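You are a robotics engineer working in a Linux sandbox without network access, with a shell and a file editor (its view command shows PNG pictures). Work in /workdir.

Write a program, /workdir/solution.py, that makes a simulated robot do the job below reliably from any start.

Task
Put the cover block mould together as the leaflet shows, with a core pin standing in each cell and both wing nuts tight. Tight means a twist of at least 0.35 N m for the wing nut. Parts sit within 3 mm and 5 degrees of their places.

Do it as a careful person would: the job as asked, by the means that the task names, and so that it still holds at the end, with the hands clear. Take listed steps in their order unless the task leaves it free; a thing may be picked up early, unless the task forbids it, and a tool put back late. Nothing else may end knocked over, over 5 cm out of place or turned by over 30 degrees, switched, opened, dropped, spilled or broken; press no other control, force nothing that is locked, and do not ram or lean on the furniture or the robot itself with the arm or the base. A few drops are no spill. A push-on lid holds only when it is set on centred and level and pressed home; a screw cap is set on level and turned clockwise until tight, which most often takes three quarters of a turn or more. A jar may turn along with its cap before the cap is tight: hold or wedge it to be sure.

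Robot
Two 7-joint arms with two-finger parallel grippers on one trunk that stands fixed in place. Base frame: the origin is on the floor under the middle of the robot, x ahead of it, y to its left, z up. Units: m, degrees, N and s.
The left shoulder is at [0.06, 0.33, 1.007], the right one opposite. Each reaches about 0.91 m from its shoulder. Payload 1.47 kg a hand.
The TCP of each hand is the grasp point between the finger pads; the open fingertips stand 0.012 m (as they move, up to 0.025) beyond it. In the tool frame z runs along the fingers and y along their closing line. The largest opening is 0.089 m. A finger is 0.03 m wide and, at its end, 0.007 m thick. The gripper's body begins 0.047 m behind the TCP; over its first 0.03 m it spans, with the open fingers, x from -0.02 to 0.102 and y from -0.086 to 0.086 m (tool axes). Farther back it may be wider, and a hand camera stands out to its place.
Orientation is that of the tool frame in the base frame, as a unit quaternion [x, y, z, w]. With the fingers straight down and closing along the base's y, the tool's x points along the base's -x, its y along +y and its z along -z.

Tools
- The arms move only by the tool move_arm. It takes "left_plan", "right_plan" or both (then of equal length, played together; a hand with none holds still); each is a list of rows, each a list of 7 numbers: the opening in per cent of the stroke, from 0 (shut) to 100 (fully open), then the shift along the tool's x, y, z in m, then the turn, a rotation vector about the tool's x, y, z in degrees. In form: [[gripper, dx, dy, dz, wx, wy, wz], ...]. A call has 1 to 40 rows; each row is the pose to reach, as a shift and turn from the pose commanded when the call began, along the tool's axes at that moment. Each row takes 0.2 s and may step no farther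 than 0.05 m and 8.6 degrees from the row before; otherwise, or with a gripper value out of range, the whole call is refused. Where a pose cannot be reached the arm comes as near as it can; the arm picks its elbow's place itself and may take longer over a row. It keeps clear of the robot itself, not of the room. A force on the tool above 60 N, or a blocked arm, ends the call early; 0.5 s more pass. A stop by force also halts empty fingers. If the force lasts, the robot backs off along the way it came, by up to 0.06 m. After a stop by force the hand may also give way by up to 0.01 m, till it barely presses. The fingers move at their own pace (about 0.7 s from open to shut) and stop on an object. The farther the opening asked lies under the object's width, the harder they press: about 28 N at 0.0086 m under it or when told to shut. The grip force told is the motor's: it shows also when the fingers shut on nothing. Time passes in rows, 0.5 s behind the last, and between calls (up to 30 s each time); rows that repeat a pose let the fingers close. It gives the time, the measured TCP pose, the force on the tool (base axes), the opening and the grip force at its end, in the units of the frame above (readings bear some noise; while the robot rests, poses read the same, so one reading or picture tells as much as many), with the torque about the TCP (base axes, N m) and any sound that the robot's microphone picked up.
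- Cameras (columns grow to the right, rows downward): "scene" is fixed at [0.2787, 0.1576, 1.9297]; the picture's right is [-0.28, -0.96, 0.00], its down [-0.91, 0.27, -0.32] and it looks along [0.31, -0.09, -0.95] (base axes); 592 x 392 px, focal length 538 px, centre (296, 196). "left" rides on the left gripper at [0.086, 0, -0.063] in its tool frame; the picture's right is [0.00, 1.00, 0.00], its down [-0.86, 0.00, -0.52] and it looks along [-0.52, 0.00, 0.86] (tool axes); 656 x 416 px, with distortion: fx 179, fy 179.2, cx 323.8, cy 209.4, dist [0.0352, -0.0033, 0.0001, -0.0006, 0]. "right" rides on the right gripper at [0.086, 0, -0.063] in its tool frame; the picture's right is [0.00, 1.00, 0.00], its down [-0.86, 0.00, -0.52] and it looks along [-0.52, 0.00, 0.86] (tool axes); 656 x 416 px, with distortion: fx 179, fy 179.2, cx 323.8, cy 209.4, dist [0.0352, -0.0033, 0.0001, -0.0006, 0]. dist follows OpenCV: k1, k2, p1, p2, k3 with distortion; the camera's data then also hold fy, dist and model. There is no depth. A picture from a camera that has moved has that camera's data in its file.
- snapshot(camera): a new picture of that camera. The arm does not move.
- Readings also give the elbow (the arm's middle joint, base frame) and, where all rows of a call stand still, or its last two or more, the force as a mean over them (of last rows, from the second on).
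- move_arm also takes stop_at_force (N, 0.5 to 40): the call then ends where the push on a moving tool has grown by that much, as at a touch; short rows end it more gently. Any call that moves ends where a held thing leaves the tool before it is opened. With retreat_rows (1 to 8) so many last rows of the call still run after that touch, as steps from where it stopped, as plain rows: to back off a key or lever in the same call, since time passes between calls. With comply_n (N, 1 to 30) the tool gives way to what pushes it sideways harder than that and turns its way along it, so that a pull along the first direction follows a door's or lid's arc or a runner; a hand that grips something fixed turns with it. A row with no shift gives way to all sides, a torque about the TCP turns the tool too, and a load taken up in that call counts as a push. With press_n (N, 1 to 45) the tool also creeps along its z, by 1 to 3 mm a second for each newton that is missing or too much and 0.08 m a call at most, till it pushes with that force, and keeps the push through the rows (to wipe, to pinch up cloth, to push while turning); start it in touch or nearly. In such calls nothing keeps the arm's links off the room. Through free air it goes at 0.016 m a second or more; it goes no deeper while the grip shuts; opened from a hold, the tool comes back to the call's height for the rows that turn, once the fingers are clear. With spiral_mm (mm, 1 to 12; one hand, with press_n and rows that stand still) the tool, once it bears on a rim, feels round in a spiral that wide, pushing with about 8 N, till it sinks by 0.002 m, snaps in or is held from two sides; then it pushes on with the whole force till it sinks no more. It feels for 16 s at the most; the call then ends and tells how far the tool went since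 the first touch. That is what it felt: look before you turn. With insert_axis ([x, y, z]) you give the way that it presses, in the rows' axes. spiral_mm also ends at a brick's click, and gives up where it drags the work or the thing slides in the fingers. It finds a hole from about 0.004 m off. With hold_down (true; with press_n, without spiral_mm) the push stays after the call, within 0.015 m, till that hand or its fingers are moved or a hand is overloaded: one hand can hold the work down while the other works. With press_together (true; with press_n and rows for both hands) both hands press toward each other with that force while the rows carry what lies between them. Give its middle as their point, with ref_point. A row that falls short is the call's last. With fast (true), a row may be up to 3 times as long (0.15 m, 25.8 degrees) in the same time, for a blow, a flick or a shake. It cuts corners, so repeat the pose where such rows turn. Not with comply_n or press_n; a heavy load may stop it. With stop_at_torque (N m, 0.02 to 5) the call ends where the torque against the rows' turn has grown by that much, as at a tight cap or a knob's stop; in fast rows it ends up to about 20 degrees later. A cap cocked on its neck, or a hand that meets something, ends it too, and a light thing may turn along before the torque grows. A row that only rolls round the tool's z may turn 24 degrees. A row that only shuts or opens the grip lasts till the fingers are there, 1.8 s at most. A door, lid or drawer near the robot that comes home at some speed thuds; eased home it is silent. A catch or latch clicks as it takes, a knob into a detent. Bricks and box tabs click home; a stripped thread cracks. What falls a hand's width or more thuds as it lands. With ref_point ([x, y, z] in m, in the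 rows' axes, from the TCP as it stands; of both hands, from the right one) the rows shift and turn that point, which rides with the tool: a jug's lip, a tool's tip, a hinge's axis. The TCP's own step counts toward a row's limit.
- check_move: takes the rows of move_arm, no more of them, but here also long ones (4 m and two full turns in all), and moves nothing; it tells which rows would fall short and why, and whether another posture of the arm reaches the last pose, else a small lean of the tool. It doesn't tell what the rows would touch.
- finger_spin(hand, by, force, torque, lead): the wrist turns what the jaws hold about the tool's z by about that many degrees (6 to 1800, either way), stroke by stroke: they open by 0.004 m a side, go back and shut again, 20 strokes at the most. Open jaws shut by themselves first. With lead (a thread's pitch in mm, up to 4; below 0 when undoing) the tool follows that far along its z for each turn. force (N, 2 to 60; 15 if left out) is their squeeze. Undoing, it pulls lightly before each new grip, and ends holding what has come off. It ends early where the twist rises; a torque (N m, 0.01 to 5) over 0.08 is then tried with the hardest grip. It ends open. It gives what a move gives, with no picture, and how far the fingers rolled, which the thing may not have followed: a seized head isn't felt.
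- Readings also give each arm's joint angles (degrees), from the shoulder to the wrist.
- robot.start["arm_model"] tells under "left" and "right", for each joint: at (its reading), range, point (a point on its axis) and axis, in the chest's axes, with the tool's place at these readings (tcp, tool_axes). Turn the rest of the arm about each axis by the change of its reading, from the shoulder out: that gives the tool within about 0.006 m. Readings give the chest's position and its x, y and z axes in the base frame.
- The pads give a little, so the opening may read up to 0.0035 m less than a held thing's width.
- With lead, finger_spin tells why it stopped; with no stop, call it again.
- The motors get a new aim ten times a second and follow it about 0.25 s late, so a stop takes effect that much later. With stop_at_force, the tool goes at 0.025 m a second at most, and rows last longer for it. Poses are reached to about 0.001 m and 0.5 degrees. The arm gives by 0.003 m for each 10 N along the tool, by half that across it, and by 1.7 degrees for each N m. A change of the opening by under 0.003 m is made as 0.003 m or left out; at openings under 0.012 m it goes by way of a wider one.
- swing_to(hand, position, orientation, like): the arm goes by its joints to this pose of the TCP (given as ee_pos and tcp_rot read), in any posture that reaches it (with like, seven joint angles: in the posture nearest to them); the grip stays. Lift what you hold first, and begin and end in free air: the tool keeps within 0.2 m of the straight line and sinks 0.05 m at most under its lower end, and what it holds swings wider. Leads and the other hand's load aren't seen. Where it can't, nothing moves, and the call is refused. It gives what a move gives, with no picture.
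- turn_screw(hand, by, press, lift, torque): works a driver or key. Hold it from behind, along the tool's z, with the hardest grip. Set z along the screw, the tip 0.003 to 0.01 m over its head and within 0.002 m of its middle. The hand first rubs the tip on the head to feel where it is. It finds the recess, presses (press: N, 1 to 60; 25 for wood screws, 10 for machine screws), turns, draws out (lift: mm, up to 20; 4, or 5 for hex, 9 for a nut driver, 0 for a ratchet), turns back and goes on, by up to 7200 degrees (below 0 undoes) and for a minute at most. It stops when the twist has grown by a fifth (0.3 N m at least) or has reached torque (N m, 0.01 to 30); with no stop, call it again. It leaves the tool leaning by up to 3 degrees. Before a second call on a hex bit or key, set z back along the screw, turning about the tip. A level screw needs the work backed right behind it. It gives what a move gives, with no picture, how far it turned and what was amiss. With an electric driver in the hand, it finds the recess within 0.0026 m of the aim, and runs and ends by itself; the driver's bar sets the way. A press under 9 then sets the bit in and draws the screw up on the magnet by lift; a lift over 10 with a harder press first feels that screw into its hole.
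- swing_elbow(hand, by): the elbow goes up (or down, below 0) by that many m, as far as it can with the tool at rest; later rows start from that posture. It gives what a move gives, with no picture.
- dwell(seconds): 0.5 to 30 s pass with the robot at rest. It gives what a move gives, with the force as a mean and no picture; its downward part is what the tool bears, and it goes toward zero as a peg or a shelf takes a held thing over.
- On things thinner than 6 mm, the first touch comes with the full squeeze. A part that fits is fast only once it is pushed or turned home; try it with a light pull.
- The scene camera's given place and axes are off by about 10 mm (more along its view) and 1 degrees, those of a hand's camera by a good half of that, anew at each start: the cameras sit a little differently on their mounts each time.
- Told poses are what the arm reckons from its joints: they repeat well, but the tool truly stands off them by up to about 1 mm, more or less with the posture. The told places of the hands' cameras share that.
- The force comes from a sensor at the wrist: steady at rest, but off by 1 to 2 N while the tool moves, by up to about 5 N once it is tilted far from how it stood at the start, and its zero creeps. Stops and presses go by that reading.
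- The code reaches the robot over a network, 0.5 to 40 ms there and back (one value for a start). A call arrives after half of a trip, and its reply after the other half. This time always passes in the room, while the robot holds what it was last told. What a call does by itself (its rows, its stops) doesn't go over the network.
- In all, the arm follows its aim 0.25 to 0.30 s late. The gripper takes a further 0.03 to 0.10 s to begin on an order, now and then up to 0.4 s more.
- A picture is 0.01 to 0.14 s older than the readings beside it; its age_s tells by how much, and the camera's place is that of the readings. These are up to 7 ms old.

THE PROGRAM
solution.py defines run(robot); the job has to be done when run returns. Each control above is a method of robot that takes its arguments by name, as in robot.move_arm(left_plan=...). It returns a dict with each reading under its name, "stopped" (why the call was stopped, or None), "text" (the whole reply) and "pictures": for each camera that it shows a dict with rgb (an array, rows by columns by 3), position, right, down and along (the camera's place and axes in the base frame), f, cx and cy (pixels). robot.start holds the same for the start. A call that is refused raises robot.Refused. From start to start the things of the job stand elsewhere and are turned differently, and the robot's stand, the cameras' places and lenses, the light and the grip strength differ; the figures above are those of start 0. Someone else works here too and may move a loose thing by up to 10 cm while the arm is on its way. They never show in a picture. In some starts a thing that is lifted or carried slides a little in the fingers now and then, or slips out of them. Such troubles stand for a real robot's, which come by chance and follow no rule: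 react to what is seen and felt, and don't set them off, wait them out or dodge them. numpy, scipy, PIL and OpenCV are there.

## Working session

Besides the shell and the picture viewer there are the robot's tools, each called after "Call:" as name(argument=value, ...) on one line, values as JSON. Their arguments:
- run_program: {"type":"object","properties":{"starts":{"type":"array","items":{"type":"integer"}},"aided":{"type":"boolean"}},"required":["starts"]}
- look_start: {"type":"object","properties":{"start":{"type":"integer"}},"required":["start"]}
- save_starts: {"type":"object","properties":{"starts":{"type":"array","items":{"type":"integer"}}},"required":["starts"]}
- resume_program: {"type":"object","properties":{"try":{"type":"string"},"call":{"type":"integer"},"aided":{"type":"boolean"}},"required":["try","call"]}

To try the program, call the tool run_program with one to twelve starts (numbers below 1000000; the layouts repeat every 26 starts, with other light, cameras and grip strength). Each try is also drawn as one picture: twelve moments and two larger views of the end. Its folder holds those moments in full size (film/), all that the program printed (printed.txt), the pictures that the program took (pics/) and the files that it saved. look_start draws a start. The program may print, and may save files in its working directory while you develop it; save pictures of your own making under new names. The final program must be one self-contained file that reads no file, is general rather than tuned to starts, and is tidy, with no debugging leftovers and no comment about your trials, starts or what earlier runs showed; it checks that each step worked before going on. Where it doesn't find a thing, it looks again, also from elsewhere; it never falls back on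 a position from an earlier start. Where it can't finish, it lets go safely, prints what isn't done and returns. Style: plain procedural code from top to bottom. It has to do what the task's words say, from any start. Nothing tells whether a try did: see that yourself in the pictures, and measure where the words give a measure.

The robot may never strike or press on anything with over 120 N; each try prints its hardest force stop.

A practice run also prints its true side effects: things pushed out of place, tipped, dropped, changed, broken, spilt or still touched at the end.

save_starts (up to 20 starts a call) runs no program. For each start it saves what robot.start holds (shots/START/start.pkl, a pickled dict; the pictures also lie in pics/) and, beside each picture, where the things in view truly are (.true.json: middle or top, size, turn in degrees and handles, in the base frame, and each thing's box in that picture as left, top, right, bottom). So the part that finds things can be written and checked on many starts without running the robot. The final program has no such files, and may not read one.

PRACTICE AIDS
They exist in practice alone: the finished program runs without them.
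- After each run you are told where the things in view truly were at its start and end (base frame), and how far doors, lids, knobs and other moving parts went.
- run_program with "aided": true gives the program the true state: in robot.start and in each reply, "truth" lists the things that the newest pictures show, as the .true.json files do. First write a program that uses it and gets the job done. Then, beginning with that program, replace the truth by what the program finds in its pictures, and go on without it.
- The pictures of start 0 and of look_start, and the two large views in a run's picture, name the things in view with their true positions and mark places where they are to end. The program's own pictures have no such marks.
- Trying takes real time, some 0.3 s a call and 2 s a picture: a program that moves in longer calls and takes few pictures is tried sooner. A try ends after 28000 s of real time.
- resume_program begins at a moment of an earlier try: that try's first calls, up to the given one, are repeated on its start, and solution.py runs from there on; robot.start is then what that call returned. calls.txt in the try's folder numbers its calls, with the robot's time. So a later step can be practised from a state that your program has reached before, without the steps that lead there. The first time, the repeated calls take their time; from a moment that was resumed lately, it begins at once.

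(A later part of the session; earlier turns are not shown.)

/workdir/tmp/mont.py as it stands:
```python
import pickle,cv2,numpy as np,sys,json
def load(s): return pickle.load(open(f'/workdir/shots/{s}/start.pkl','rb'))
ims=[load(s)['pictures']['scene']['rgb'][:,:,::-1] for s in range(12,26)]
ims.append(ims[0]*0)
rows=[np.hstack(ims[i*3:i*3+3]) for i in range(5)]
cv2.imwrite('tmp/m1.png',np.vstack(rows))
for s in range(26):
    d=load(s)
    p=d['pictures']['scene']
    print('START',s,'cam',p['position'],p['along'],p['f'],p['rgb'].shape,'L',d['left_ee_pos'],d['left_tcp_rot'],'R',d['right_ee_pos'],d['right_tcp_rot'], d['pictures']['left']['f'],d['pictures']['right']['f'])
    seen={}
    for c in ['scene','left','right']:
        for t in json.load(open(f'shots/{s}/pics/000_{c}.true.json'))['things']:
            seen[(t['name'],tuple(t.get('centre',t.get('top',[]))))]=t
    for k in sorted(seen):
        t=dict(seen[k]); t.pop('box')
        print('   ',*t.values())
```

View /workdir/tmp/m1.png

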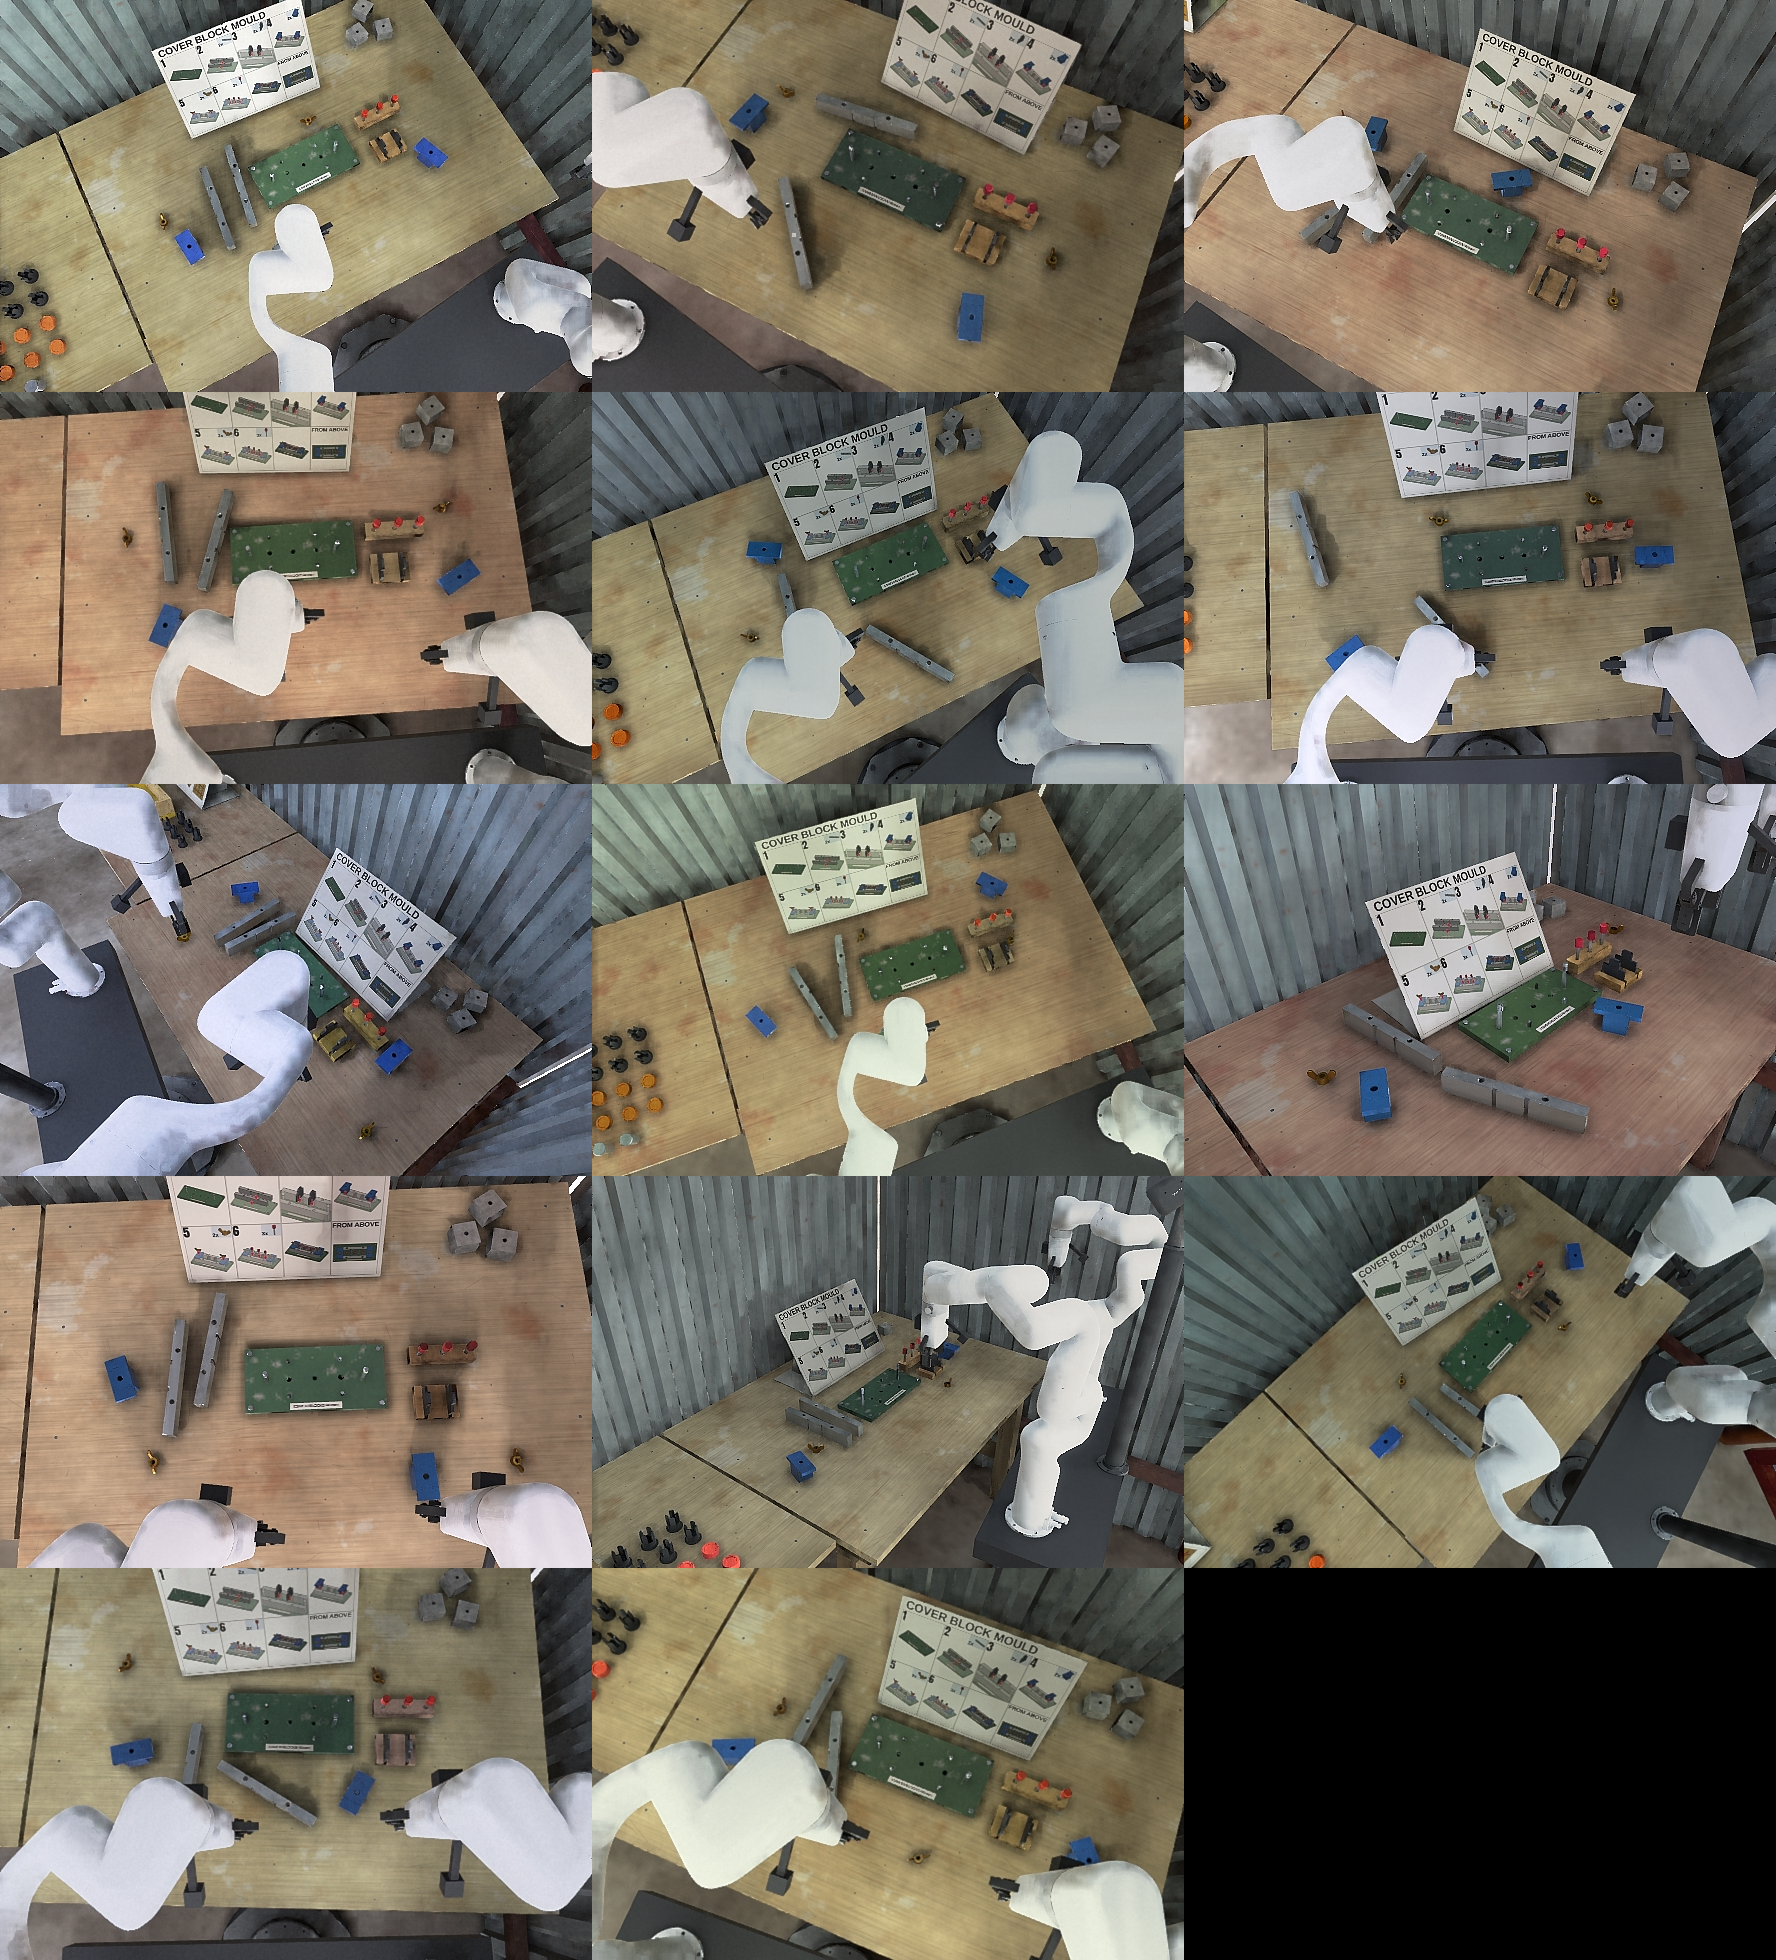

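```bash
cd /workdir; sed -i "s/t.pop('box')/t.pop('box',0)/" tmp/mont.py; python3 tmp/mont.py > tmp/truth.txt; head -72 tmp/truth.txt; grep START tmp/truth.txt | cut -d' ' -f2,8-; awk '{print $1,$2}' tmp/truth.txt | grep -v START| sort | uniq -c
```

```text
START 0 cam [0.2787 0.1576 1.9297] [ 0.3099 -0.0911 -0.9464] 538.5 (392, 592, 3) L [0.3614, 0.1518, 1.1129] [-0.002, 1.0, 0.0, -0.001] R [0.2627, -0.5423, 1.0909] [0.0, 1.0, 0.0, 0.0] 179.0 179.0
    core pin [0.695, -0.148, 0.779] [0.017, 0.017, 0.07] -86.0 0 [0.744, 0.814]
    core pin [0.698, -0.194, 0.779] [0.017, 0.017, 0.07] -86.0 0 [0.744, 0.814]
    core pin [0.701, -0.24, 0.779] [0.017, 0.017, 0.07] -86.0 0 [0.744, 0.814]
    divider plate [0.595, -0.158, 0.772] [0.006, 0.052, 0.055] -86.0 0 [0.744, 0.799]
    divider plate [0.598, -0.204, 0.772] [0.006, 0.052, 0.055] -86.0 0 [0.744, 0.799]
    end block [0.471, -0.251, 0.761] [0.041, 0.085, 0.046] -62.0 0 [0.738, 0.784]
    end block [0.756, 0.151, 0.761] [0.041, 0.085, 0.046] -119.0 0 [0.738, 0.784]
    mould side [0.647, 0.254, 0.757] [0.231, 0.02, 0.037] -13.0 0 [0.738, 0.775]
    mould side [0.674, 0.443, 0.757] [0.231, 0.02, 0.037] -160.0 0 [0.738, 0.775]
    wing nut [0.489, 0.383, 0.75] [0.047, 0.02, 0.023] 13.0 0 [0.738, 0.761]
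    wing nut [0.761, -0.158, 0.75] [0.047, 0.02, 0.023] 61.0 0 [0.738, 0.761]
START 1 cam [ 0.3748 -0.0404  1.9489] [ 0.2162  0.078  -0.9732] 538.5 (392, 592, 3) L [0.3621, 0.1483, 1.0925] [0.001, 1.0, 0.0, 0.0] R [0.2652, -0.5398, 1.1133] [0.0, 1.0, 0.0, 0.0] 179.0 179.0
    core pin [0.688, -0.186, 0.781] [0.017, 0.017, 0.074] -86.0 0 [0.744, 0.818]
    core pin [0.692, -0.234, 0.781] [0.017, 0.017, 0.074] -86.0 0 [0.744, 0.818]
    core pin [0.695, -0.282, 0.781] [0.017, 0.017, 0.074] -86.0 0 [0.744, 0.818]
    divider plate [0.589, -0.196, 0.773] [0.006, 0.055, 0.058] -86.0 0 [0.744, 0.802]
    divider plate [0.592, -0.245, 0.773] [0.006, 0.055, 0.058] -86.0 0 [0.744, 0.802]
    end block [0.466, 0.362, 0.762] [0.043, 0.089, 0.048] 133.0 0 [0.738, 0.786]
    end block [0.482, 0.075, 0.762] [0.043, 0.089, 0.048] -67.0 0 [0.738, 0.786]
    mould side [0.585, 0.212, 0.757] [0.243, 0.021, 0.039] 15.0 0 [0.738, 0.777]
    mould side [0.726, 0.312, 0.757] [0.243, 0.021, 0.039] 19.0 0 [0.738, 0.777]
    wing nut [0.646, 0.396, 0.75] [0.049, 0.021, 0.024] -155.0 0 [0.738, 0.762]
    wing nut [0.806, -0.093, 0.75] [0.049, 0.021, 0.024] -151.0 0 [0.738, 0.762]
START 2 cam [0.3644 0.1082 1.8772] [ 0.1056 -0.0612 -0.9925] 330.0 (392, 592, 3) L [0.3866, 0.5613, 1.073] [0.001, 1.0, 0.001, 0.0] R [0.4678, -0.3288, 1.0412] [0.0, 1.0, 0.0, 0.001] 179.0 179.0
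    core pin [0.694, -0.215, 0.79] [0.017, 0.017, 0.071] -89.0 0 [0.755, 0.826]
    core pin [0.695, -0.261, 0.79] [0.017, 0.017, 0.071] -89.0 0 [0.755, 0.826]
    core pin [0.696, -0.308, 0.79] [0.017, 0.017, 0.071] -89.0 0 [0.755, 0.826]
    divider plate [0.594, -0.22, 0.783] [0.006, 0.053, 0.056] -89.0 0 [0.755, 0.811]
    divider plate [0.595, -0.267, 0.783] [0.006, 0.053, 0.056] -89.0 0 [0.755, 0.811]
    end block [0.436, -0.243, 0.772] [0.041, 0.086, 0.046] 88.0 0 [0.749, 0.795]
    end block [0.442, 0.362, 0.772] [0.041, 0.086, 0.046] 78.0 0 [0.749, 0.795]
    mould side [0.702, 0.185, 0.768] [0.233, 0.021, 0.037] 0.0 0 [0.749, 0.786]
    mould side [0.749, 0.296, 0.768] [0.233, 0.021, 0.037] -9.0 0 [0.749, 0.786]
    wing nut [0.647, -0.359, 0.761] [0.048, 0.02, 0.023] -154.0 0 [0.749, 0.772]
    wing nut [0.898, 0.296, 0.761] [0.048, 0.02, 0.023] -94.0 0 [0.749, 0.772]
START 3 cam [ 0.3562 -0.1861  1.8035] [ 0.2922  0.2586 -0.9207] 414.2 (392, 592, 3) L [0.3572, 0.1611, 1.0893] [0.0, 1.0, 0.0, 0.001] R [0.4118, -0.2096, 1.0671] [0.0, 1.0, -0.001, 0.0] 179.0 179.0
    core pin [0.688, -0.264, 0.79] [0.017, 0.017, 0.071] -92.0 0 [0.754, 0.825]
    core pin [0.689, -0.218, 0.79] [0.017, 0.017, 0.071] -92.0 0 [0.754, 0.825]
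    core pin [0.691, -0.171, 0.79] [0.017, 0.017, 0.071] -92.0 0 [0.754, 0.825]
    divider plate [0.589, -0.218, 0.782] [0.006, 0.053, 0.056] -92.0 0 [0.754, 0.81]
    divider plate [0.591, -0.172, 0.782] [0.006, 0.053, 0.056] -92.0 0 [0.754, 0.81]
    end block [0.515, -0.314, 0.772] [0.041, 0.086, 0.046] -62.0 0 [0.749, 0.795]
    end block [0.751, 0.457, 0.772] [0.041, 0.086, 0.046] -40.0 0 [0.749, 0.795]
    mould side [0.639, 0.26, 0.767] [0.233, 0.02, 0.037] 179.0 0 [0.749, 0.786]
    mould side [0.729, 0.324, 0.767] [0.233, 0.02, 0.037] 2.0 0 [0.749, 0.786]
    wing nut [0.468, 0.288, 0.76] [0.047, 0.02, 0.023] 108.0 0 [0.749, 0.772]
    wing nut [0.811, -0.315, 0.76] [0.047, 0.02, 0.023] 130.0 0 [0.749, 0.772]
START 4 cam [0.343  0.3578 1.8941] [ 0.2042 -0.1995 -0.9584] 387.9 (392, 592, 3) L [0.4303, 0.3171, 1.0263] [0.0, 1.0, -0.001, 0.001] R [0.302, -0.4969, 1.0141] [0.0, 1.0, 0.0, 0.001] 179.0 179.0
    core pin [0.722, -0.074, 0.783] [0.019, 0.019, 0.081] -82.0 0 [0.743, 0.824]
    core pin [0.729, -0.127, 0.783] [0.019, 0.019, 0.081] -82.0 0 [0.743, 0.824]
    core pin [0.736, -0.18, 0.783] [0.019, 0.019, 0.081] -82.0 0 [0.743, 0.824]
    divider plate [0.623, -0.095, 0.775] [0.006, 0.06, 0.064] -82.0 0 [0.743, 0.807]
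    divider plate [0.631, -0.147, 0.775] [0.006, 0.06, 0.064] -82.0 0 [0.743, 0.807]
    end block [0.567, 0.497, 0.763] [0.047, 0.098, 0.053] -101.0 0 [0.737, 0.789]
    end block [0.623, -0.367, 0.763] [0.047, 0.098, 0.053] -27.0 0 [0.737, 0.789]
    mould side [0.454, 0.133, 0.758] [0.265, 0.023, 0.042] 58.0 0 [0.737, 0.779]
    mould side [0.619, 0.35, 0.758] [0.265, 0.023, 0.042] 5.0 0 [0.737, 0.779]
    wing nut [0.609, 0.42, 0.75] [0.054, 0.023, 0.027] 178.0 0 [0.737, 0.763]
    wing nut [0.809, 0.12, 0.75] [0.054, 0.023, 0.027] 174.0 0 [0.737, 0.763]
START 5 cam [ 0.3433 -0.2287  1.9172] [ 0.1783  0.2998 -0.9372] 462.8 (392, 592, 3) L [0.4276, 0.24, 1.0243] [0.001, 1.0, 0.001, 0.0] R [0.2884, -0.5141, 1.0085] [0.001, 1.0, -0.002, 0.002] 179.0 179.0
    core pin [0.705, -0.142, 0.782] [0.017, 0.017, 0.072] -84.0 0 [0.746, 0.818]
    core pin [0.709, -0.189, 0.782] [0.017, 0.017, 0.072] -84.0 0 [0.746, 0.818]
    core pin [0.714, -0.236, 0.782] [0.017, 0.017, 0.072] -84.0 0 [0.746, 0.818]
    divider plate [0.606, -0.155, 0.774] [0.006, 0.053, 0.057] -84.0 0 [0.746, 0.803]
    divider plate [0.61, -0.202, 0.774] [0.006, 0.053, 0.057] -84.0 0 [0.746, 0.803]
    end block [0.531, 0.489, 0.764] [0.042, 0.087, 0.047] -132.0 0 [0.741, 0.787]
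    end block [0.777, -0.09, 0.764] [0.042, 0.087, 0.047] -16.0 0 [0.741, 0.787]
    mould side [0.47, 0.249, 0.759] [0.236, 0.021, 0.038] -7.0 0 [0.74, 0.778]
    mould side [0.51, 0.348, 0.759] [0.236, 0.021, 0.038] 0.0 0 [0.74, 0.778]
    wing nut [0.504, 0.08, 0.752] [0.048, 0.02, 0.024] 108.0 0 [0.74, 0.764]
    wing nut [0.631, 0.264, 0.752] [0.048, 0.02, 0.024] -151.0 0 [0.74, 0.764]
0 0.3099 -0.0911 -0.9464] 538.5 (392, 592, 3) L [0.3614, 0.1518, 1.1129] [-0.002, 1.0, 0.0, -0.001] R [0.2627, -0.5423, 1.0909] [0.0, 1.0, 0.0, 0.0] 179.0 179.0
1 1.9489] [ 0.2162  0.078  -0.9732] 538.5 (392, 592, 3) L [0.3621, 0.1483, 1.0925] [0.001, 1.0, 0.0, 0.0] R [0.2652, -0.5398, 1.1133] [0.0, 1.0, 0.0, 0.0] 179.0 179.0
2 0.1056 -0.0612 -0.9925] 330.0 (392, 592, 3) L [0.3866, 0.5613, 1.073] [0.001, 1.0, 0.001, 0.0] R [0.4678, -0.3288, 1.0412] [0.0, 1.0, 0.0, 0.001] 179.0 179.0
3 1.8035] [ 0.2922  0.2586 -0.9207] 414.2 (392, 592, 3) L [0.3572, 0.1611, 1.0893] [0.0, 1.0, 0.0, 0.001] R [0.4118, -0.2096, 1.0671] [0.0, 1.0, -0.001, 0.0] 179.0 179.0
4 [ 0.2042 -0.1995 -0.9584] 387.9 (392, 592, 3) L [0.4303, 0.3171, 1.0263] [0.0, 1.0, -0.001, 0.001] R [0.302, -0.4969, 1.0141] [0.0, 1.0, 0.0, 0.001] 179.0 179.0
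5 1.9172] [ 0.1783  0.2998 -0.9372] 462.8 (392, 592, 3) L [0.4276, 0.24, 1.0243] [0.001, 1.0, 0.001, 0.0] R [0.2884, -0.5141, 1.0085] [0.001, 1.0, -0.002, 0.002] 179.0 179.0
6  1.8611] [ 0.1774  0.1777 -0.968 ] 486.8 (392, 592, 3) L [0.4201, 0.1945, 1.046] [0.002, 1.0, -0.001, 0.001] R [0.369, -0.1304, 1.0896] [0.0, 1.0, 0.001, 0.0] 179.0 179.0
7 [ 0.1908 -0.1072 -0.9758] 438.6 (392, 592, 3) L [0.3814, 0.0874, 1.0683] [-0.002, 1.0, 0.0, -0.002] R [0.4881, -0.307, 1.0421] [0.0, 1.0, 0.0, 0.0] 179.0 179.0
8 [ 0.2615 -0.1492 -0.9536] 462.2 (392, 592, 3) L [0.3701, 0.1296, 1.0966] [-0.001, 1.0, 0.001, 0.0] R [0.4789, -0.3133, 1.0343] [0.001, 1.0, -0.001, 0.0] 179.0 179.0
9 0.6173 -0.7467 -0.248 ] 538.5 (392, 592, 3) L [0.4482, 0.1155, 1.0301] [-0.001, 1.0, 0.0, 0.0] R [0.2442, -0.5583, 1.0456] [0.0, 1.0, 0.001, 0.0] 179.0 179.0
10  1.9357] [ 0.2661  0.0855 -0.9601] 496.4 (392, 592, 3) L [0.4407, 0.142, 1.0286] [0.001, 1.0, 0.001, 0.002] R [0.2742, -0.5312, 1.0933] [0.0, 1.0, 0.0, 0.001] 179.0 179.0
11 1.9451] [ 0.1933  0.2189 -0.9564] 512.4 (392, 592, 3) L [0.4017, 0.2299, 1.1068] [0.0, 1.0, 0.0, 0.0] R [0.2885, -0.5146, 1.0184] [0.0, 1.0, 0.0, 0.0] 179.0 179.0
12 0.2349 -0.1566 -0.9593] 538.5 (392, 592, 3) L [0.4476, 0.1175, 1.059] [0.0, 1.0, 0.0, 0.0] R [0.2421, -0.5593, 1.0493] [-0.002, 1.0, 0.002, 0.0] 179.0 179.0
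13  1.9001] [ 0.3353  0.2254 -0.9148] 538.5 (392, 592, 3) L [0.3674, 0.1352, 1.0857] [0.001, 1.0, 0.0, 0.0] R [0.2592, -0.5458, 1.0661] [0.0, 1.0, 0.0, 0.0] 179.0 179.0
14 1.9041] [ 0.4013  0.2548 -0.8798] 538.5 (392, 592, 3) L [0.4463, 0.1224, 1.0224] [0.0, 1.0, 0.0, 0.0] R [0.2618, -0.5442, 1.0994] [-0.003, 1.0, -0.001, -0.001] 179.0 179.0
15 0.1829 -0.0154 -0.983 ] 453.2 (392, 592, 3) L [0.4402, 0.1427, 1.0603] [0.0, 1.0, 0.0, 0.0] R [0.3542, -0.1675, 1.1155] [0.001, 1.0, 0.0, 0.001] 179.0 179.0
16 1.837 ] [ 0.2624 -0.2001 -0.944 ] 402.1 (392, 592, 3) L [0.4585, -0.0621, 0.9905] [0.0, 1.0, 0.0, 0.0] R [0.4246, -0.4793, 1.0929] [0.0, 1.0, 0.001, 0.0] 179.0 179.0
17 1.9597] [ 0.165  -0.0031 -0.9863] 495.1 (392, 592, 3) L [0.3876, 0.0608, 1.0512] [-0.001, 1.0, 0.0, 0.001] R [0.3685, -0.2801, 1.0943] [0.0, 1.0, 0.0, 0.0] 179.0 179.0
18 1.6997] [ 0.2614  0.4636 -0.8466] 356.5 (392, 592, 3) L [0.3774, 0.1062, 1.0836] [0.0, 1.0, 0.0, 0.0] R [0.4461, -0.2937, 1.0464] [0.002, 1.0, 0.0, 0.0] 179.0 179.0
19 0.2519 -0.1046 -0.9621] 538.5 (392, 592, 3) L [0.4273, 0.1763, 1.0779] [0.0, 1.0, 0.001, -0.001] R [0.2665, -0.5394, 1.0624] [0.0, 1.0, 0.0, 0.001] 179.0 179.0
20 0.493  -0.6614 -0.5652] 502.0 (392, 592, 3) L [0.3855, 0.069, 1.1043] [0.0, 1.0, 0.0, 0.0] R [0.3654, -0.2844, 1.0788] [0.0, 1.0, 0.0, 0.0] 179.0 179.0
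21 0.2461  0.026  -0.9689] 538.5 (392, 592, 3) L [0.3654, 0.1416, 1.0928] [0.0, 1.0, 0.0, 0.0] R [0.4167, -0.2, 1.0283] [0.0, 1.0, -0.001, -0.001] 179.0 179.0
22   1.7967] [ 0.4046 -0.7521 -0.5203] 538.5 (392, 592, 3) L [0.4498, 0.1089, 1.0201] [0.0, 1.0, 0.0, 0.0] R [0.256, -0.5487, 1.0903] [0.001, 1.0, 0.001, 0.0] 179.0 179.0
23 0.1448 -0.2184 -0.9651] 344.2 (392, 592, 3) L [0.4579, 0.0667, 0.9996] [-0.002, 1.0, -0.001, -0.003] R [0.3898, -0.3994, 1.1116] [0.001, 1.0, 0.0, 0.001] 179.0 179.0
24 1.8598] [ 0.2165 -0.0084 -0.9762] 488.1 (392, 592, 3) L [0.3814, 0.0899, 1.0887] [0.001, 1.0, 0.0, 0.0] R [0.3889, -0.2511, 1.1125] [0.001, 1.0, 0.001, 0.0] 179.0 179.0
25 1.8454] [ 0.2696  0.0914 -0.9586] 476.4 (392, 592, 3) L [0.3817, 0.0869, 1.1163] [0.0, 1.0, 0.0, 0.0] R [0.3828, -0.2603, 1.0784] [0.0, 1.0, 0.0, -0.001] 179.0 179.0
     78 core pin
     52 divider plate
     52 end block
     52 mould side
     52 wing nut
```

```bash
cd /workdir; grep -v -E "core pin|divider" tmp/truth.txt | sed 's/ cam .*//' | tail -n +43; python3 - <<'E'
import pickle
for s in range(26):
    d=pickle.load(open(f'/workdir/shots/{s}/start.pkl','rb'))
    print(s,[(d['pictures'][c]['f'],d['pictures'][c].get('fy'),d['pictures'][c]['cx'],d['pictures'][c]['cy'],list(map(float,d['pictures'][c].get('dist',[])))) for c in ['left','right']])
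E
```

```text
START 6
    end block [0.44, 0.164, 0.766] [0.045, 0.093, 0.05] 156.0 0 [0.741, 0.791]
    end block [0.758, -0.004, 0.766] [0.045, 0.093, 0.05] -12.0 0 [0.741, 0.791]
    mould side [0.529, 0.437, 0.761] [0.253, 0.022, 0.04] -153.0 0 [0.741, 0.781]
    mould side [0.802, 0.273, 0.761] [0.253, 0.022, 0.04] -86.0 0 [0.741, 0.781]
    wing nut [0.709, 0.622, 0.753] [0.052, 0.022, 0.025] -8.0 0 [0.741, 0.766]
    wing nut [0.727, -0.198, 0.753] [0.052, 0.022, 0.025] -139.0 0 [0.741, 0.766]
START 7
    end block [0.7, 0.408, 0.773] [0.044, 0.091, 0.049] -6.0 0 [0.749, 0.798]
    end block [0.812, -0.302, 0.773] [0.044, 0.091, 0.049] -76.0 0 [0.749, 0.798]
    mould side [0.496, -0.063, 0.769] [0.248, 0.022, 0.04] -111.0 0 [0.749, 0.788]
    mould side [0.739, 0.18, 0.769] [0.248, 0.022, 0.04] -42.0 0 [0.749, 0.788]
    wing nut [0.512, 0.201, 0.761] [0.051, 0.021, 0.025] -16.0 0 [0.749, 0.774]
    wing nut [0.547, -0.449, 0.761] [0.051, 0.021, 0.025] -35.0 0 [0.749, 0.774]
START 8
    end block [0.666, 0.42, 0.77] [0.047, 0.097, 0.053] -151.0 0 [0.744, 0.797]
    end block [0.701, -0.484, 0.77] [0.047, 0.097, 0.053] 21.0 0 [0.744, 0.797]
    mould side [0.652, 0.197, 0.765] [0.265, 0.023, 0.042] -7.0 0 [0.744, 0.786]
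    mould side [0.692, 0.298, 0.765] [0.265, 0.023, 0.042] 9.0 0 [0.744, 0.786]
    wing nut [0.441, 0.361, 0.757] [0.054, 0.023, 0.026] 60.0 0 [0.744, 0.77]
    wing nut [0.756, -0.231, 0.757] [0.054, 0.023, 0.026] -111.0 0 [0.744, 0.77]
START 9
    end block [0.603, 0.43, 0.773] [0.043, 0.09, 0.048] 81.0 0 [0.749, 0.797]
    end block [0.654, -0.454, 0.773] [0.043, 0.09, 0.048] -179.0 0 [0.749, 0.797]
    mould side [0.524, 0.16, 0.769] [0.243, 0.021, 0.039] 4.0 0 [0.749, 0.788]
    mould side [0.668, 0.246, 0.769] [0.243, 0.021, 0.039] 11.0 0 [0.749, 0.788]
    wing nut [0.719, -0.325, 0.761] [0.05, 0.021, 0.024] -16.0 0 [0.749, 0.773]
    wing nut [0.76, 0.134, 0.761] [0.05, 0.021, 0.024] -165.0 0 [0.749, 0.773]
START 10
    end block [0.492, -0.008, 0.757] [0.047, 0.099, 0.053] 41.0 0 [0.73, 0.784]
    end block [0.553, 0.463, 0.757] [0.047, 0.099, 0.053] -68.0 0 [0.73, 0.784]
    mould side [0.434, 0.147, 0.752] [0.268, 0.024, 0.043] -172.0 0 [0.73, 0.773]
    mould side [0.609, 0.339, 0.752] [0.268, 0.024, 0.043] 170.0 0 [0.73, 0.773]
    wing nut [0.785, 0.408, 0.744] [0.055, 0.023, 0.027] -129.0 0 [0.73, 0.757]
    wing nut [0.804, -0.031, 0.744] [0.055, 0.023, 0.027] 123.0 0 [0.73, 0.757]
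START 11
    end block [0.446, 0.488, 0.756] [0.043, 0.09, 0.049] 110.0 0 [0.731, 0.78]
    end block [0.599, -0.245, 0.756] [0.043, 0.09, 0.049] -58.0 0 [0.731, 0.78]
    mould side [0.539, 0.277, 0.751] [0.246, 0.022, 0.039] 9.0 0 [0.731, 0.771]
    mould side [0.714, 0.437, 0.751] [0.246, 0.022, 0.039] 111.0 0 [0.731, 0.771]
    wing nut [0.423, 0.335, 0.744] [0.05, 0.021, 0.025] 106.0 0 [0.731, 0.756]
    wing nut [0.511, -0.066, 0.744] [0.05, 0.021, 0.025] 105.0 0 [0.731, 0.756]
START 12
    end block [0.518, -0.377, 0.772] [0.043, 0.09, 0.049] 104.0 0 [0.748, 0.797]
    end block [0.665, 0.331, 0.772] [0.043, 0.09, 0.049] 90.0 0 [0.748, 0.797]
    mould side [0.725, 0.211, 0.767] [0.245, 0.022, 0.039] -12.0 0 [0.748, 0.787]
    mould side [0.745, 0.122, 0.767] [0.245, 0.022, 0.039] -15.0 0 [0.748, 0.787]
    wing nut [0.778, 0.36, 0.76] [0.05, 0.021, 0.025] -21.0 0 [0.748, 0.772]
    wing nut [0.807, -0.153, 0.76] [0.05, 0.021, 0.025] 71.0 0 [0.748, 0.772]
START 13
    end block [0.496, -0.278, 0.763] [0.046, 0.095, 0.052] -64.0 0 [0.738, 0.789]
    end block [0.618, 0.42, 0.763] [0.046, 0.095, 0.052] -91.0 0 [0.738, 0.789]
    mould side [0.444, 0.146, 0.758] [0.259, 0.023, 0.041] -130.0 0 [0.738, 0.779]
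    mould side [0.779, 0.189, 0.758] [0.259, 0.023, 0.041] 104.0 0 [0.738, 0.779]
    wing nut [0.714, -0.361, 0.751] [0.053, 0.022, 0.026] 30.0 0 [0.738, 0.764]
    wing nut [0.73, 0.403, 0.751] [0.053, 0.022, 0.026] -81.0 0 [0.738, 0.764]
START 14
    end block [0.717, 0.38, 0.757] [0.045, 0.094, 0.051] -74.0 0 [0.732, 0.782]
    end block [0.785, 0.011, 0.757] [0.045, 0.094, 0.051] 40.0 0 [0.732, 0.782]
    mould side [0.527, 0.321, 0.752] [0.256, 0.022, 0.041] -13.0 0 [0.732, 0.772]
    mould side [0.609, 0.232, 0.752] [0.256, 0.022, 0.041] 3.0 0 [0.732, 0.772]
    wing nut [0.655, -0.331, 0.744] [0.052, 0.022, 0.026] 29.0 0 [0.732, 0.757]
    wing nut [0.727, 0.491, 0.744] [0.052, 0.022, 0.026] -133.0 0 [0.732, 0.757]
START 15
    end block [0.483, 0.424, 0.765] [0.047, 0.098, 0.053] 64.0 0 [0.738, 0.791]
    end block [0.542, -0.308, 0.765] [0.047, 0.098, 0.053] 29.0 0 [0.738, 0.791]
    mould side [0.696, 0.293, 0.76] [0.267, 0.024, 0.043] 162.0 0 [0.738, 0.781]
    mould side [0.727, 0.421, 0.76] [0.267, 0.024, 0.043] 3.0 0 [0.738, 0.781]
    wing nut [0.725, 0.53, 0.752] [0.055, 0.023, 0.027] 5.0 0 [0.738, 0.765]
    wing nut [0.739, -0.304, 0.752] [0.055, 0.023, 0.027] 104.0 0 [0.738, 0.765]
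START 16
    end block [0.376, -0.58, 0.766] [0.045, 0.095, 0.051] -75.0 0 [0.74, 0.791]
    end block [0.877, -0.099, 0.766] [0.045, 0.095, 0.051] -41.0 0 [0.74, 0.791]
    mould side [0.398, -0.237, 0.761] [0.257, 0.023, 0.041] 21.0 0 [0.74, 0.781]
    mould side [0.67, -0.051, 0.761] [0.257, 0.023, 0.041] -20.0 0 [0.74, 0.781]
    wing nut [0.608, -0.744, 0.753] [0.052, 0.022, 0.026] -39.0 0 [0.74, 0.766]
    wing nut [0.699, 0.069, 0.753] [0.052, 0.022, 0.026] -139.0 0 [0.74, 0.766]
START 17
    end block [0.419, 0.327, 0.76] [0.044, 0.093, 0.05] 37.0 0 [0.735, 0.785]
    end block [0.642, -0.429, 0.76] [0.044, 0.093, 0.05] -1.0 0 [0.735, 0.785]
    mould side [0.456, 0.077, 0.755] [0.252, 0.022, 0.04] 41.0 0 [0.735, 0.775]
    mould side [0.716, 0.437, 0.755] [0.252, 0.022, 0.04] -162.0 0 [0.735, 0.775]
    wing nut [0.758, 0.104, 0.748] [0.051, 0.022, 0.025] -100.0 0 [0.735, 0.76]
    wing nut [0.805, -0.297, 0.748] [0.051, 0.022, 0.025] 54.0 0 [0.735, 0.76]
START 18
    end block [0.662, 0.421, 0.758] [0.047, 0.099, 0.053] -109.0 0 [0.731, 0.785]
    end block [0.741, -0.352, 0.758] [0.047, 0.099, 0.053] 101.0 0 [0.731, 0.785]
    mould side [0.611, 0.292, 0.753] [0.269, 0.024, 0.043] 12.0 0 [0.731, 0.774]
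    mould side [0.63, 0.225, 0.753] [0.269, 0.024, 0.043] -175.0 0 [0.731, 0.774]
    wing nut [0.394, 0.345, 0.745] [0.055, 0.023, 0.027] -168.0 0 [0.731, 0.758]
    wing nut [0.577, -0.469, 0.745] [0.055, 0.023, 0.027] 15.0 0 [0.731, 0.758]
START 19
    end block [0.676, 0.501, 0.773] [0.043, 0.089, 0.048] -67.0 0 [0.749, 0.797]
    end block [0.822, -0.284, 0.773] [0.043, 0.089, 0.048] 128.0 0 [0.749, 0.797]
    mould side [0.679, 0.349, 0.768] [0.243, 0.021, 0.039] -169.0 0 [0.749, 0.788]
    mould side [0.726, 0.238, 0.768] [0.243, 0.021, 0.039] -13.0 0 [0.749, 0.788]
    wing nut [0.647, -0.275, 0.761] [0.05, 0.021, 0.024] -35.0 0 [0.749, 0.773]
    wing nut [0.825, 0.144, 0.761] [0.05, 0.021, 0.024] -43.0 0 [0.749, 0.773]
START 20
    end block [0.521, -0.092, 0.757] [0.046, 0.096, 0.052] -75.0 0 [0.731, 0.783]
    end block [0.762, 0.368, 0.757] [0.046, 0.096, 0.052] 50.0 0 [0.731, 0.783]
    mould side [0.575, 0.224, 0.752] [0.262, 0.023, 0.042] 14.0 0 [0.731, 0.773]
    mould side [0.866, 0.232, 0.752] [0.262, 0.023, 0.042] -2.0 0 [0.731, 0.773]
    wing nut [0.703, -0.484, 0.744] [0.053, 0.023, 0.026] -163.0 0 [0.731, 0.757]
    wing nut [0.897, 0.379, 0.744] [0.053, 0.023, 0.026] -143.0 0 [0.731, 0.757]
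START 21
    end block [0.483, -0.191, 0.769] [0.043, 0.089, 0.048] 101.0 0 [0.745, 0.793]
    end block [0.616, 0.433, 0.769] [0.043, 0.089, 0.048] -64.0 0 [0.745, 0.793]
    mould side [0.634, 0.327, 0.764] [0.242, 0.021, 0.039] 3.0 0 [0.745, 0.784]
    mould side [0.701, 0.262, 0.764] [0.242, 0.021, 0.039] 177.0 0 [0.745, 0.784]
    wing nut [0.458, 0.349, 0.757] [0.049, 0.021, 0.024] -156.0 0 [0.745, 0.769]
    wing nut [0.536, -0.378, 0.757] [0.049, 0.021, 0.024] -163.0 0 [0.745, 0.769]
START 22
    end block [0.596, -0.403, 0.756] [0.046, 0.095, 0.051] -95.0 0 [0.73, 0.782]
    end block [0.688, 0.464, 0.756] [0.046, 0.095, 0.051] -117.0 0 [0.73, 0.782]
    mould side [0.764, 0.199, 0.751] [0.259, 0.023, 0.041] 172.0 0 [0.73, 0.772]
    mould side [0.767, 0.266, 0.751] [0.259, 0.023, 0.041] -6.0 0 [0.73, 0.772]
    wing nut [0.504, -0.196, 0.743] [0.053, 0.022, 0.026] 82.0 0 [0.73, 0.756]
    wing nut [0.716, 0.352, 0.743] [0.053, 0.022, 0.026] -160.0 0 [0.73, 0.756]
START 23
    end block [0.562, -0.6, 0.775] [0.045, 0.095, 0.051] 40.0 0 [0.75, 0.801]
    end block [0.725, 0.265, 0.775] [0.045, 0.095, 0.051] -11.0 0 [0.75, 0.801]
    mould side [0.556, 0.039, 0.77] [0.258, 0.023, 0.041] -3.0 0 [0.75, 0.791]
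    mould side [0.614, 0.138, 0.77] [0.258, 0.023, 0.041] -8.0 0 [0.75, 0.791]
    wing nut [0.463, -0.369, 0.763] [0.053, 0.022, 0.026] 62.0 0 [0.75, 0.775]
    wing nut [0.809, 0.087, 0.763] [0.053, 0.022, 0.026] 123.0 0 [0.75, 0.775]
START 24
    end block [0.48, -0.184, 0.761] [0.044, 0.092, 0.05] 59.0 0 [0.736, 0.786]
    end block [0.585, 0.319, 0.761] [0.044, 0.092, 0.05] 11.0 0 [0.736, 0.786]
    mould side [0.486, 0.017, 0.756] [0.25, 0.022, 0.04] 57.0 0 [0.736, 0.776]
    mould side [0.526, 0.193, 0.756] [0.25, 0.022, 0.04] -8.0 0 [0.736, 0.776]
    wing nut [0.765, -0.251, 0.749] [0.051, 0.022, 0.025] 34.0 0 [0.736, 0.761]
    wing nut [0.812, 0.356, 0.749] [0.051, 0.022, 0.025] 153.0 0 [0.736, 0.761]
START 25
    end block [0.516, 0.383, 0.765] [0.046, 0.095, 0.052] -159.0 0 [0.739, 0.791]
    end block [0.532, -0.436, 0.765] [0.046, 0.095, 0.052] -55.0 0 [0.739, 0.791]
    mould side [0.557, 0.16, 0.76] [0.259, 0.023, 0.041] 16.0 0 [0.739, 0.781]
    mould side [0.695, 0.247, 0.76] [0.259, 0.023, 0.041] -6.0 0 [0.739, 0.781]
    wing nut [0.423, -0.09, 0.752] [0.053, 0.022, 0.026] 121.0 0 [0.739, 0.765]
    wing nut [0.655, 0.333, 0.752] [0.053, 0.022, 0.026] 171.0 0 [0.739, 0.765]
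0 [(179.0, 179.2, 323.8, 209.4, [0.0352, -0.0033, 0.0001, -0.0006, 0.0]), (179.0, 179.2, 323.8, 209.4, [0.0352, -0.0033, 0.0001, -0.0006, 0.0])]
1 [(179.0, 179.2, 323.8, 209.4, [0.0352, -0.0033, 0.0001, -0.0006, 0.0]), (179.0, 179.2, 323.8, 209.4, [0.0352, -0.0033, 0.0001, -0.0006, 0.0])]
2 [(179.0, 179.2, 323.8, 209.4, [0.0352, -0.0033, 0.0001, -0.0006, 0.0]), (179.0, 179.2, 323.8, 209.4, [0.0352, -0.0033, 0.0001, -0.0006, 0.0])]
3 [(179.0, 179.2, 323.8, 209.4, [0.0352, -0.0033, 0.0001, -0.0006, 0.0]), (179.0, 179.2, 323.8, 209.4, [0.0352, -0.0033, 0.0001, -0.0006, 0.0])]
4 [(179.0, 179.2, 323.8, 209.4, [0.0352, -0.0033, 0.0001, -0.0006, 0.0]), (179.0, 179.2, 323.8, 209.4, [0.0352, -0.0033, 0.0001, -0.0006, 0.0])]
5 [(179.0, 179.2, 323.8, 209.4, [0.0352, -0.0033, 0.0001, -0.0006, 0.0]), (179.0, 179.2, 323.8, 209.4, [0.0352, -0.0033, 0.0001, -0.0006, 0.0])]
6 [(179.0, 179.2, 323.8, 209.4, [0.0352, -0.0033, 0.0001, -0.0006, 0.0]), (179.0, 179.2, 323.8, 209.4, [0.0352, -0.0033, 0.0001, -0.0006, 0.0])]
7 [(179.0, 179.2, 323.8, 209.4, [0.0352, -0.0033, 0.0001, -0.0006, 0.0]), (179.0, 179.2, 323.8, 209.4, [0.0352, -0.0033, 0.0001, -0.0006, 0.0])]
8 [(179.0, 179.2, 323.8, 209.4, [0.0352, -0.0033, 0.0001, -0.0006, 0.0]), (179.0, 179.2, 323.8, 209.4, [0.0352, -0.0033, 0.0001, -0.0006, 0.0])]
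9 [(179.0, 179.2, 323.8, 209.4, [0.0352, -0.0033, 0.0001, -0.0006, 0.0]), (179.0, 179.2, 323.8, 209.4, [0.0352, -0.0033, 0.0001, -0.0006, 0.0])]
10 [(179.0, 179.2, 323.8, 209.4, [0.0352, -0.0033, 0.0001, -0.0006, 0.0]), (179.0, 179.2, 323.8, 209.4, [0.0352, -0.0033, 0.0001, -0.0006, 0.0])]
11 [(179.0, 179.2, 323.8, 209.4, [0.0352, -0.0033, 0.0001, -0.0006, 0.0]), (179.0, 179.2, 323.8, 209.4, [0.0352, -0.0033, 0.0001, -0.0006, 0.0])]
12 [(179.0, 179.2, 323.8, 209.4, [0.0352, -0.0033, 0.0001, -0.0006, 0.0]), (179.0, 179.2, 323.8, 209.4, [0.0352, -0.0033, 0.0001, -0.0006, 0.0])]
13 [(179.0, 179.2, 323.8, 209.4, [0.0352, -0.0033, 0.0001, -0.0006, 0.0]), (179.0, 179.2, 323.8, 209.4, [0.0352, -0.0033, 0.0001, -0.0006, 0.0])]
14 [(179.0, 179.2, 323.8, 209.4, [0.0352, -0.0033, 0.0001, -0.0006, 0.0]), (179.0, 179.2, 323.8, 209.4, [0.0352, -0.0033, 0.0001, -0.0006, 0.0])]
15 [(179.0, 179.2, 323.8, 209.4, [0.0352, -0.0033, 0.0001, -0.0006, 0.0]), (179.0, 179.2, 323.8, 209.4, [0.0352, -0.0033, 0.0001, -0.0006, 0.0])]
16 [(179.0, 179.2, 323.8, 209.4, [0.0352, -0.0033, 0.0001, -0.0006, 0.0]), (179.0, 179.2, 323.8, 209.4, [0.0352, -0.0033, 0.0001, -0.0006, 0.0])]
17 [(179.0, 179.2, 323.8, 209.4, [0.0352, -0.0033, 0.0001, -0.0006, 0.0]), (179.0, 179.2, 323.8, 209.4, [0.0352, -0.0033, 0.0001, -0.0006, 0.0])]
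18 [(179.0, 179.2, 323.8, 209.4, [0.0352, -0.0033, 0.0001, -0.0006, 0.0]), (179.0, 179.2, 323.8, 209.4, [0.0352, -0.0033, 0.0001, -0.0006, 0.0])]
19 [(179.0, 179.2, 323.8, 209.4, [0.0352, -0.0033, 0.0001, -0.0006, 0.0]), (179.0, 179.2, 323.8, 209.4, [0.0352, -0.0033, 0.0001, -0.0006, 0.0])]
20 [(179.0, 179.2, 323.8, 209.4, [0.0352, -0.0033, 0.0001, -0.0006, 0.0]), (179.0, 179.2, 323.8, 209.4, [0.0352, -0.0033, 0.0001, -0.0006, 0.0])]
21 [(179.0, 179.2, 323.8, 209.4, [0.0352, -0.0033, 0.0001, -0.0006, 0.0]), (179.0, 179.2, 323.8, 209.4, [0.0352, -0.0033, 0.0001, -0.0006, 0.0])]
22 [(179.0, 179.2, 323.8, 209.4, [0.0352, -0.0033, 0.0001, -0.0006, 0.0]), (179.0, 179.2, 323.8, 209.4, [0.0352, -0.0033, 0.0001, -0.0006, 0.0])]
23 [(179.0, 179.2, 323.8, 209.4, [0.0352, -0.0033, 0.0001, -0.0006, 0.0]), (179.0, 179.2, 323.8, 209.4, [0.0352, -0.0033, 0.0001, -0.0006, 0.0])]
24 [(179.0, 179.2, 323.8, 209.4, [0.0352, -0.0033, 0.0001, -0.0006, 0.0]), (179.0, 179.2, 323.8, 209.4, [0.0352, -0.0033, 0.0001, -0.0006, 0.0])]
25 [(179.0, 179.2, 323.8, 209.4, [0.0352, -0.0033, 0.0001, -0.0006, 0.0]), (179.0, 179.2, 323.8, 209.4, [0.0352, -0.0033, 0.0001, -0.0006, 0.0])]
```

```bash
cd /workdir; mkdir -p dev; cat > dev/lib0.py <<'E'
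import numpy as np, pickle, time
from scipy.spatial.transform import Rotation as Rot
ST={}
def down(yaw, tilt=0.0):
    R=Rot.from_euler('z',yaw,degrees=True)*Rot.from_quat([0,1,0,0])*Rot.from_euler('y',tilt,degrees=True)
    return R
def pose(h):
    r=ST['r']; return np.array(r[h+'_ee_pos']),Rot.from_quat(r[h+'_tcp_rot'])
def go(robot,h,p,R,g=None,step=0.04,**kw):
    if g is None: g=ST.get('g'+h,100)
    ST['g'+h]=g
    p0,R0=pose(h)
    d=R0.inv().apply(np.array(p)-p0); w=(R0.inv()*R).as_rotvec(degrees=True)
    n=int(max(1,np.ceil(np.linalg.norm(d)/step),np.ceil(np.linalg.norm(w)/8)))
    rows=[[g,*map(float,d*k/n),*map(float,w*k/n)] for k in range(1,n+1)]
    t=time.time()
    r=robot.move_arm(**{h+'_plan':rows},**kw); ST['r']=r
    p1,R1=pose(h)
    print('go',h,np.round(p,4),'err',np.round((p1-p)*1000,2),np.round((R1*R.inv()).as_rotvec(degrees=True),2),r['stopped'],r[h+'_force'],r[h+'_finger_gap'],r[h+'_joint angles'],'t',r['time_s'],list(r.get('pictures',{})))
    return r
SH=[]
def snap(robot,c,tag=''):
    r=robot.snapshot(camera=c)
    SH.append((tag,c,r))
    return r
def dump():
    pickle.dump(SH,open('shots.pkl','wb'))
E
cat dev/lib0.py > solution.py; cat >> solution.py <<'E'
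def run(robot):
    ST['r']=robot.start
    print(dir(robot))
    print(robot.start['truth'])
    r=go(robot,'left',[0.62,0.05,1.0],down(0))
    print(r['text']); print(r.keys())
    r=snap(robot,'left'); print(r['text']); print(r.keys())
    go(robot,'left',[0.70,0.05,0.98],down(0)); snap(robot,'left')
    go(robot,'left',[0.78,0.13,0.90],down(0,-20)); snap(robot,'left')
    go(robot,'left',[0.78,-0.03,0.90],down(0,-20)); snap(robot,'left')
    go(robot,'left',[0.66,0.05,0.90],down(0)); snap(robot,'left')
    go(robot,'left',[0.66,0.05,0.86],down(0)); snap(robot,'left')
    go(robot,'left',[0.66,0.05,0.86],down(-90)); snap(robot,'left')
    go(robot,'left',[0.647,0.254,0.86],down(-13)); snap(robot,'left')
    go(robot,'left',[0.647,0.254,0.81],down(-13)); snap(robot,'left')
    go(robot,'left',[0.647,0.254,0.81],down(-103)); snap(robot,'left')
    go(robot,'left',[0.489,0.383,0.83],down(0)); snap(robot,'left')
    go(robot,'left',[0.489,0.383,0.785],down(13)); snap(robot,'left')
    go(robot,'left',[0.489,0.383,0.785],down(-77)); snap(robot,'left')
    go(robot,'left',[0.45,0.45,1.0],down(0))
    go(robot,'right',[0.471,-0.251,0.95],down(0)); snap(robot,'right')
    go(robot,'right',[0.471,-0.251,0.82],down(28)); snap(robot,'right')
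    go(robot,'right',[0.471,-0.251,0.82],down(118)); snap(robot,'right')
    go(robot,'right',[0.595,-0.18,0.86],down(4)); snap(robot,'right')
    go(robot,'right',[0.595,-0.18,0.83],down(4)); snap(robot,'right')
    go(robot,'right',[0.595,-0.18,0.83],down(94)); snap(robot,'right')
    go(robot,'right',[0.698,-0.194,0.86],down(4)); snap(robot,'right')
    snap(robot,'scene')
    dump()
E
```

```text
(no output)
```

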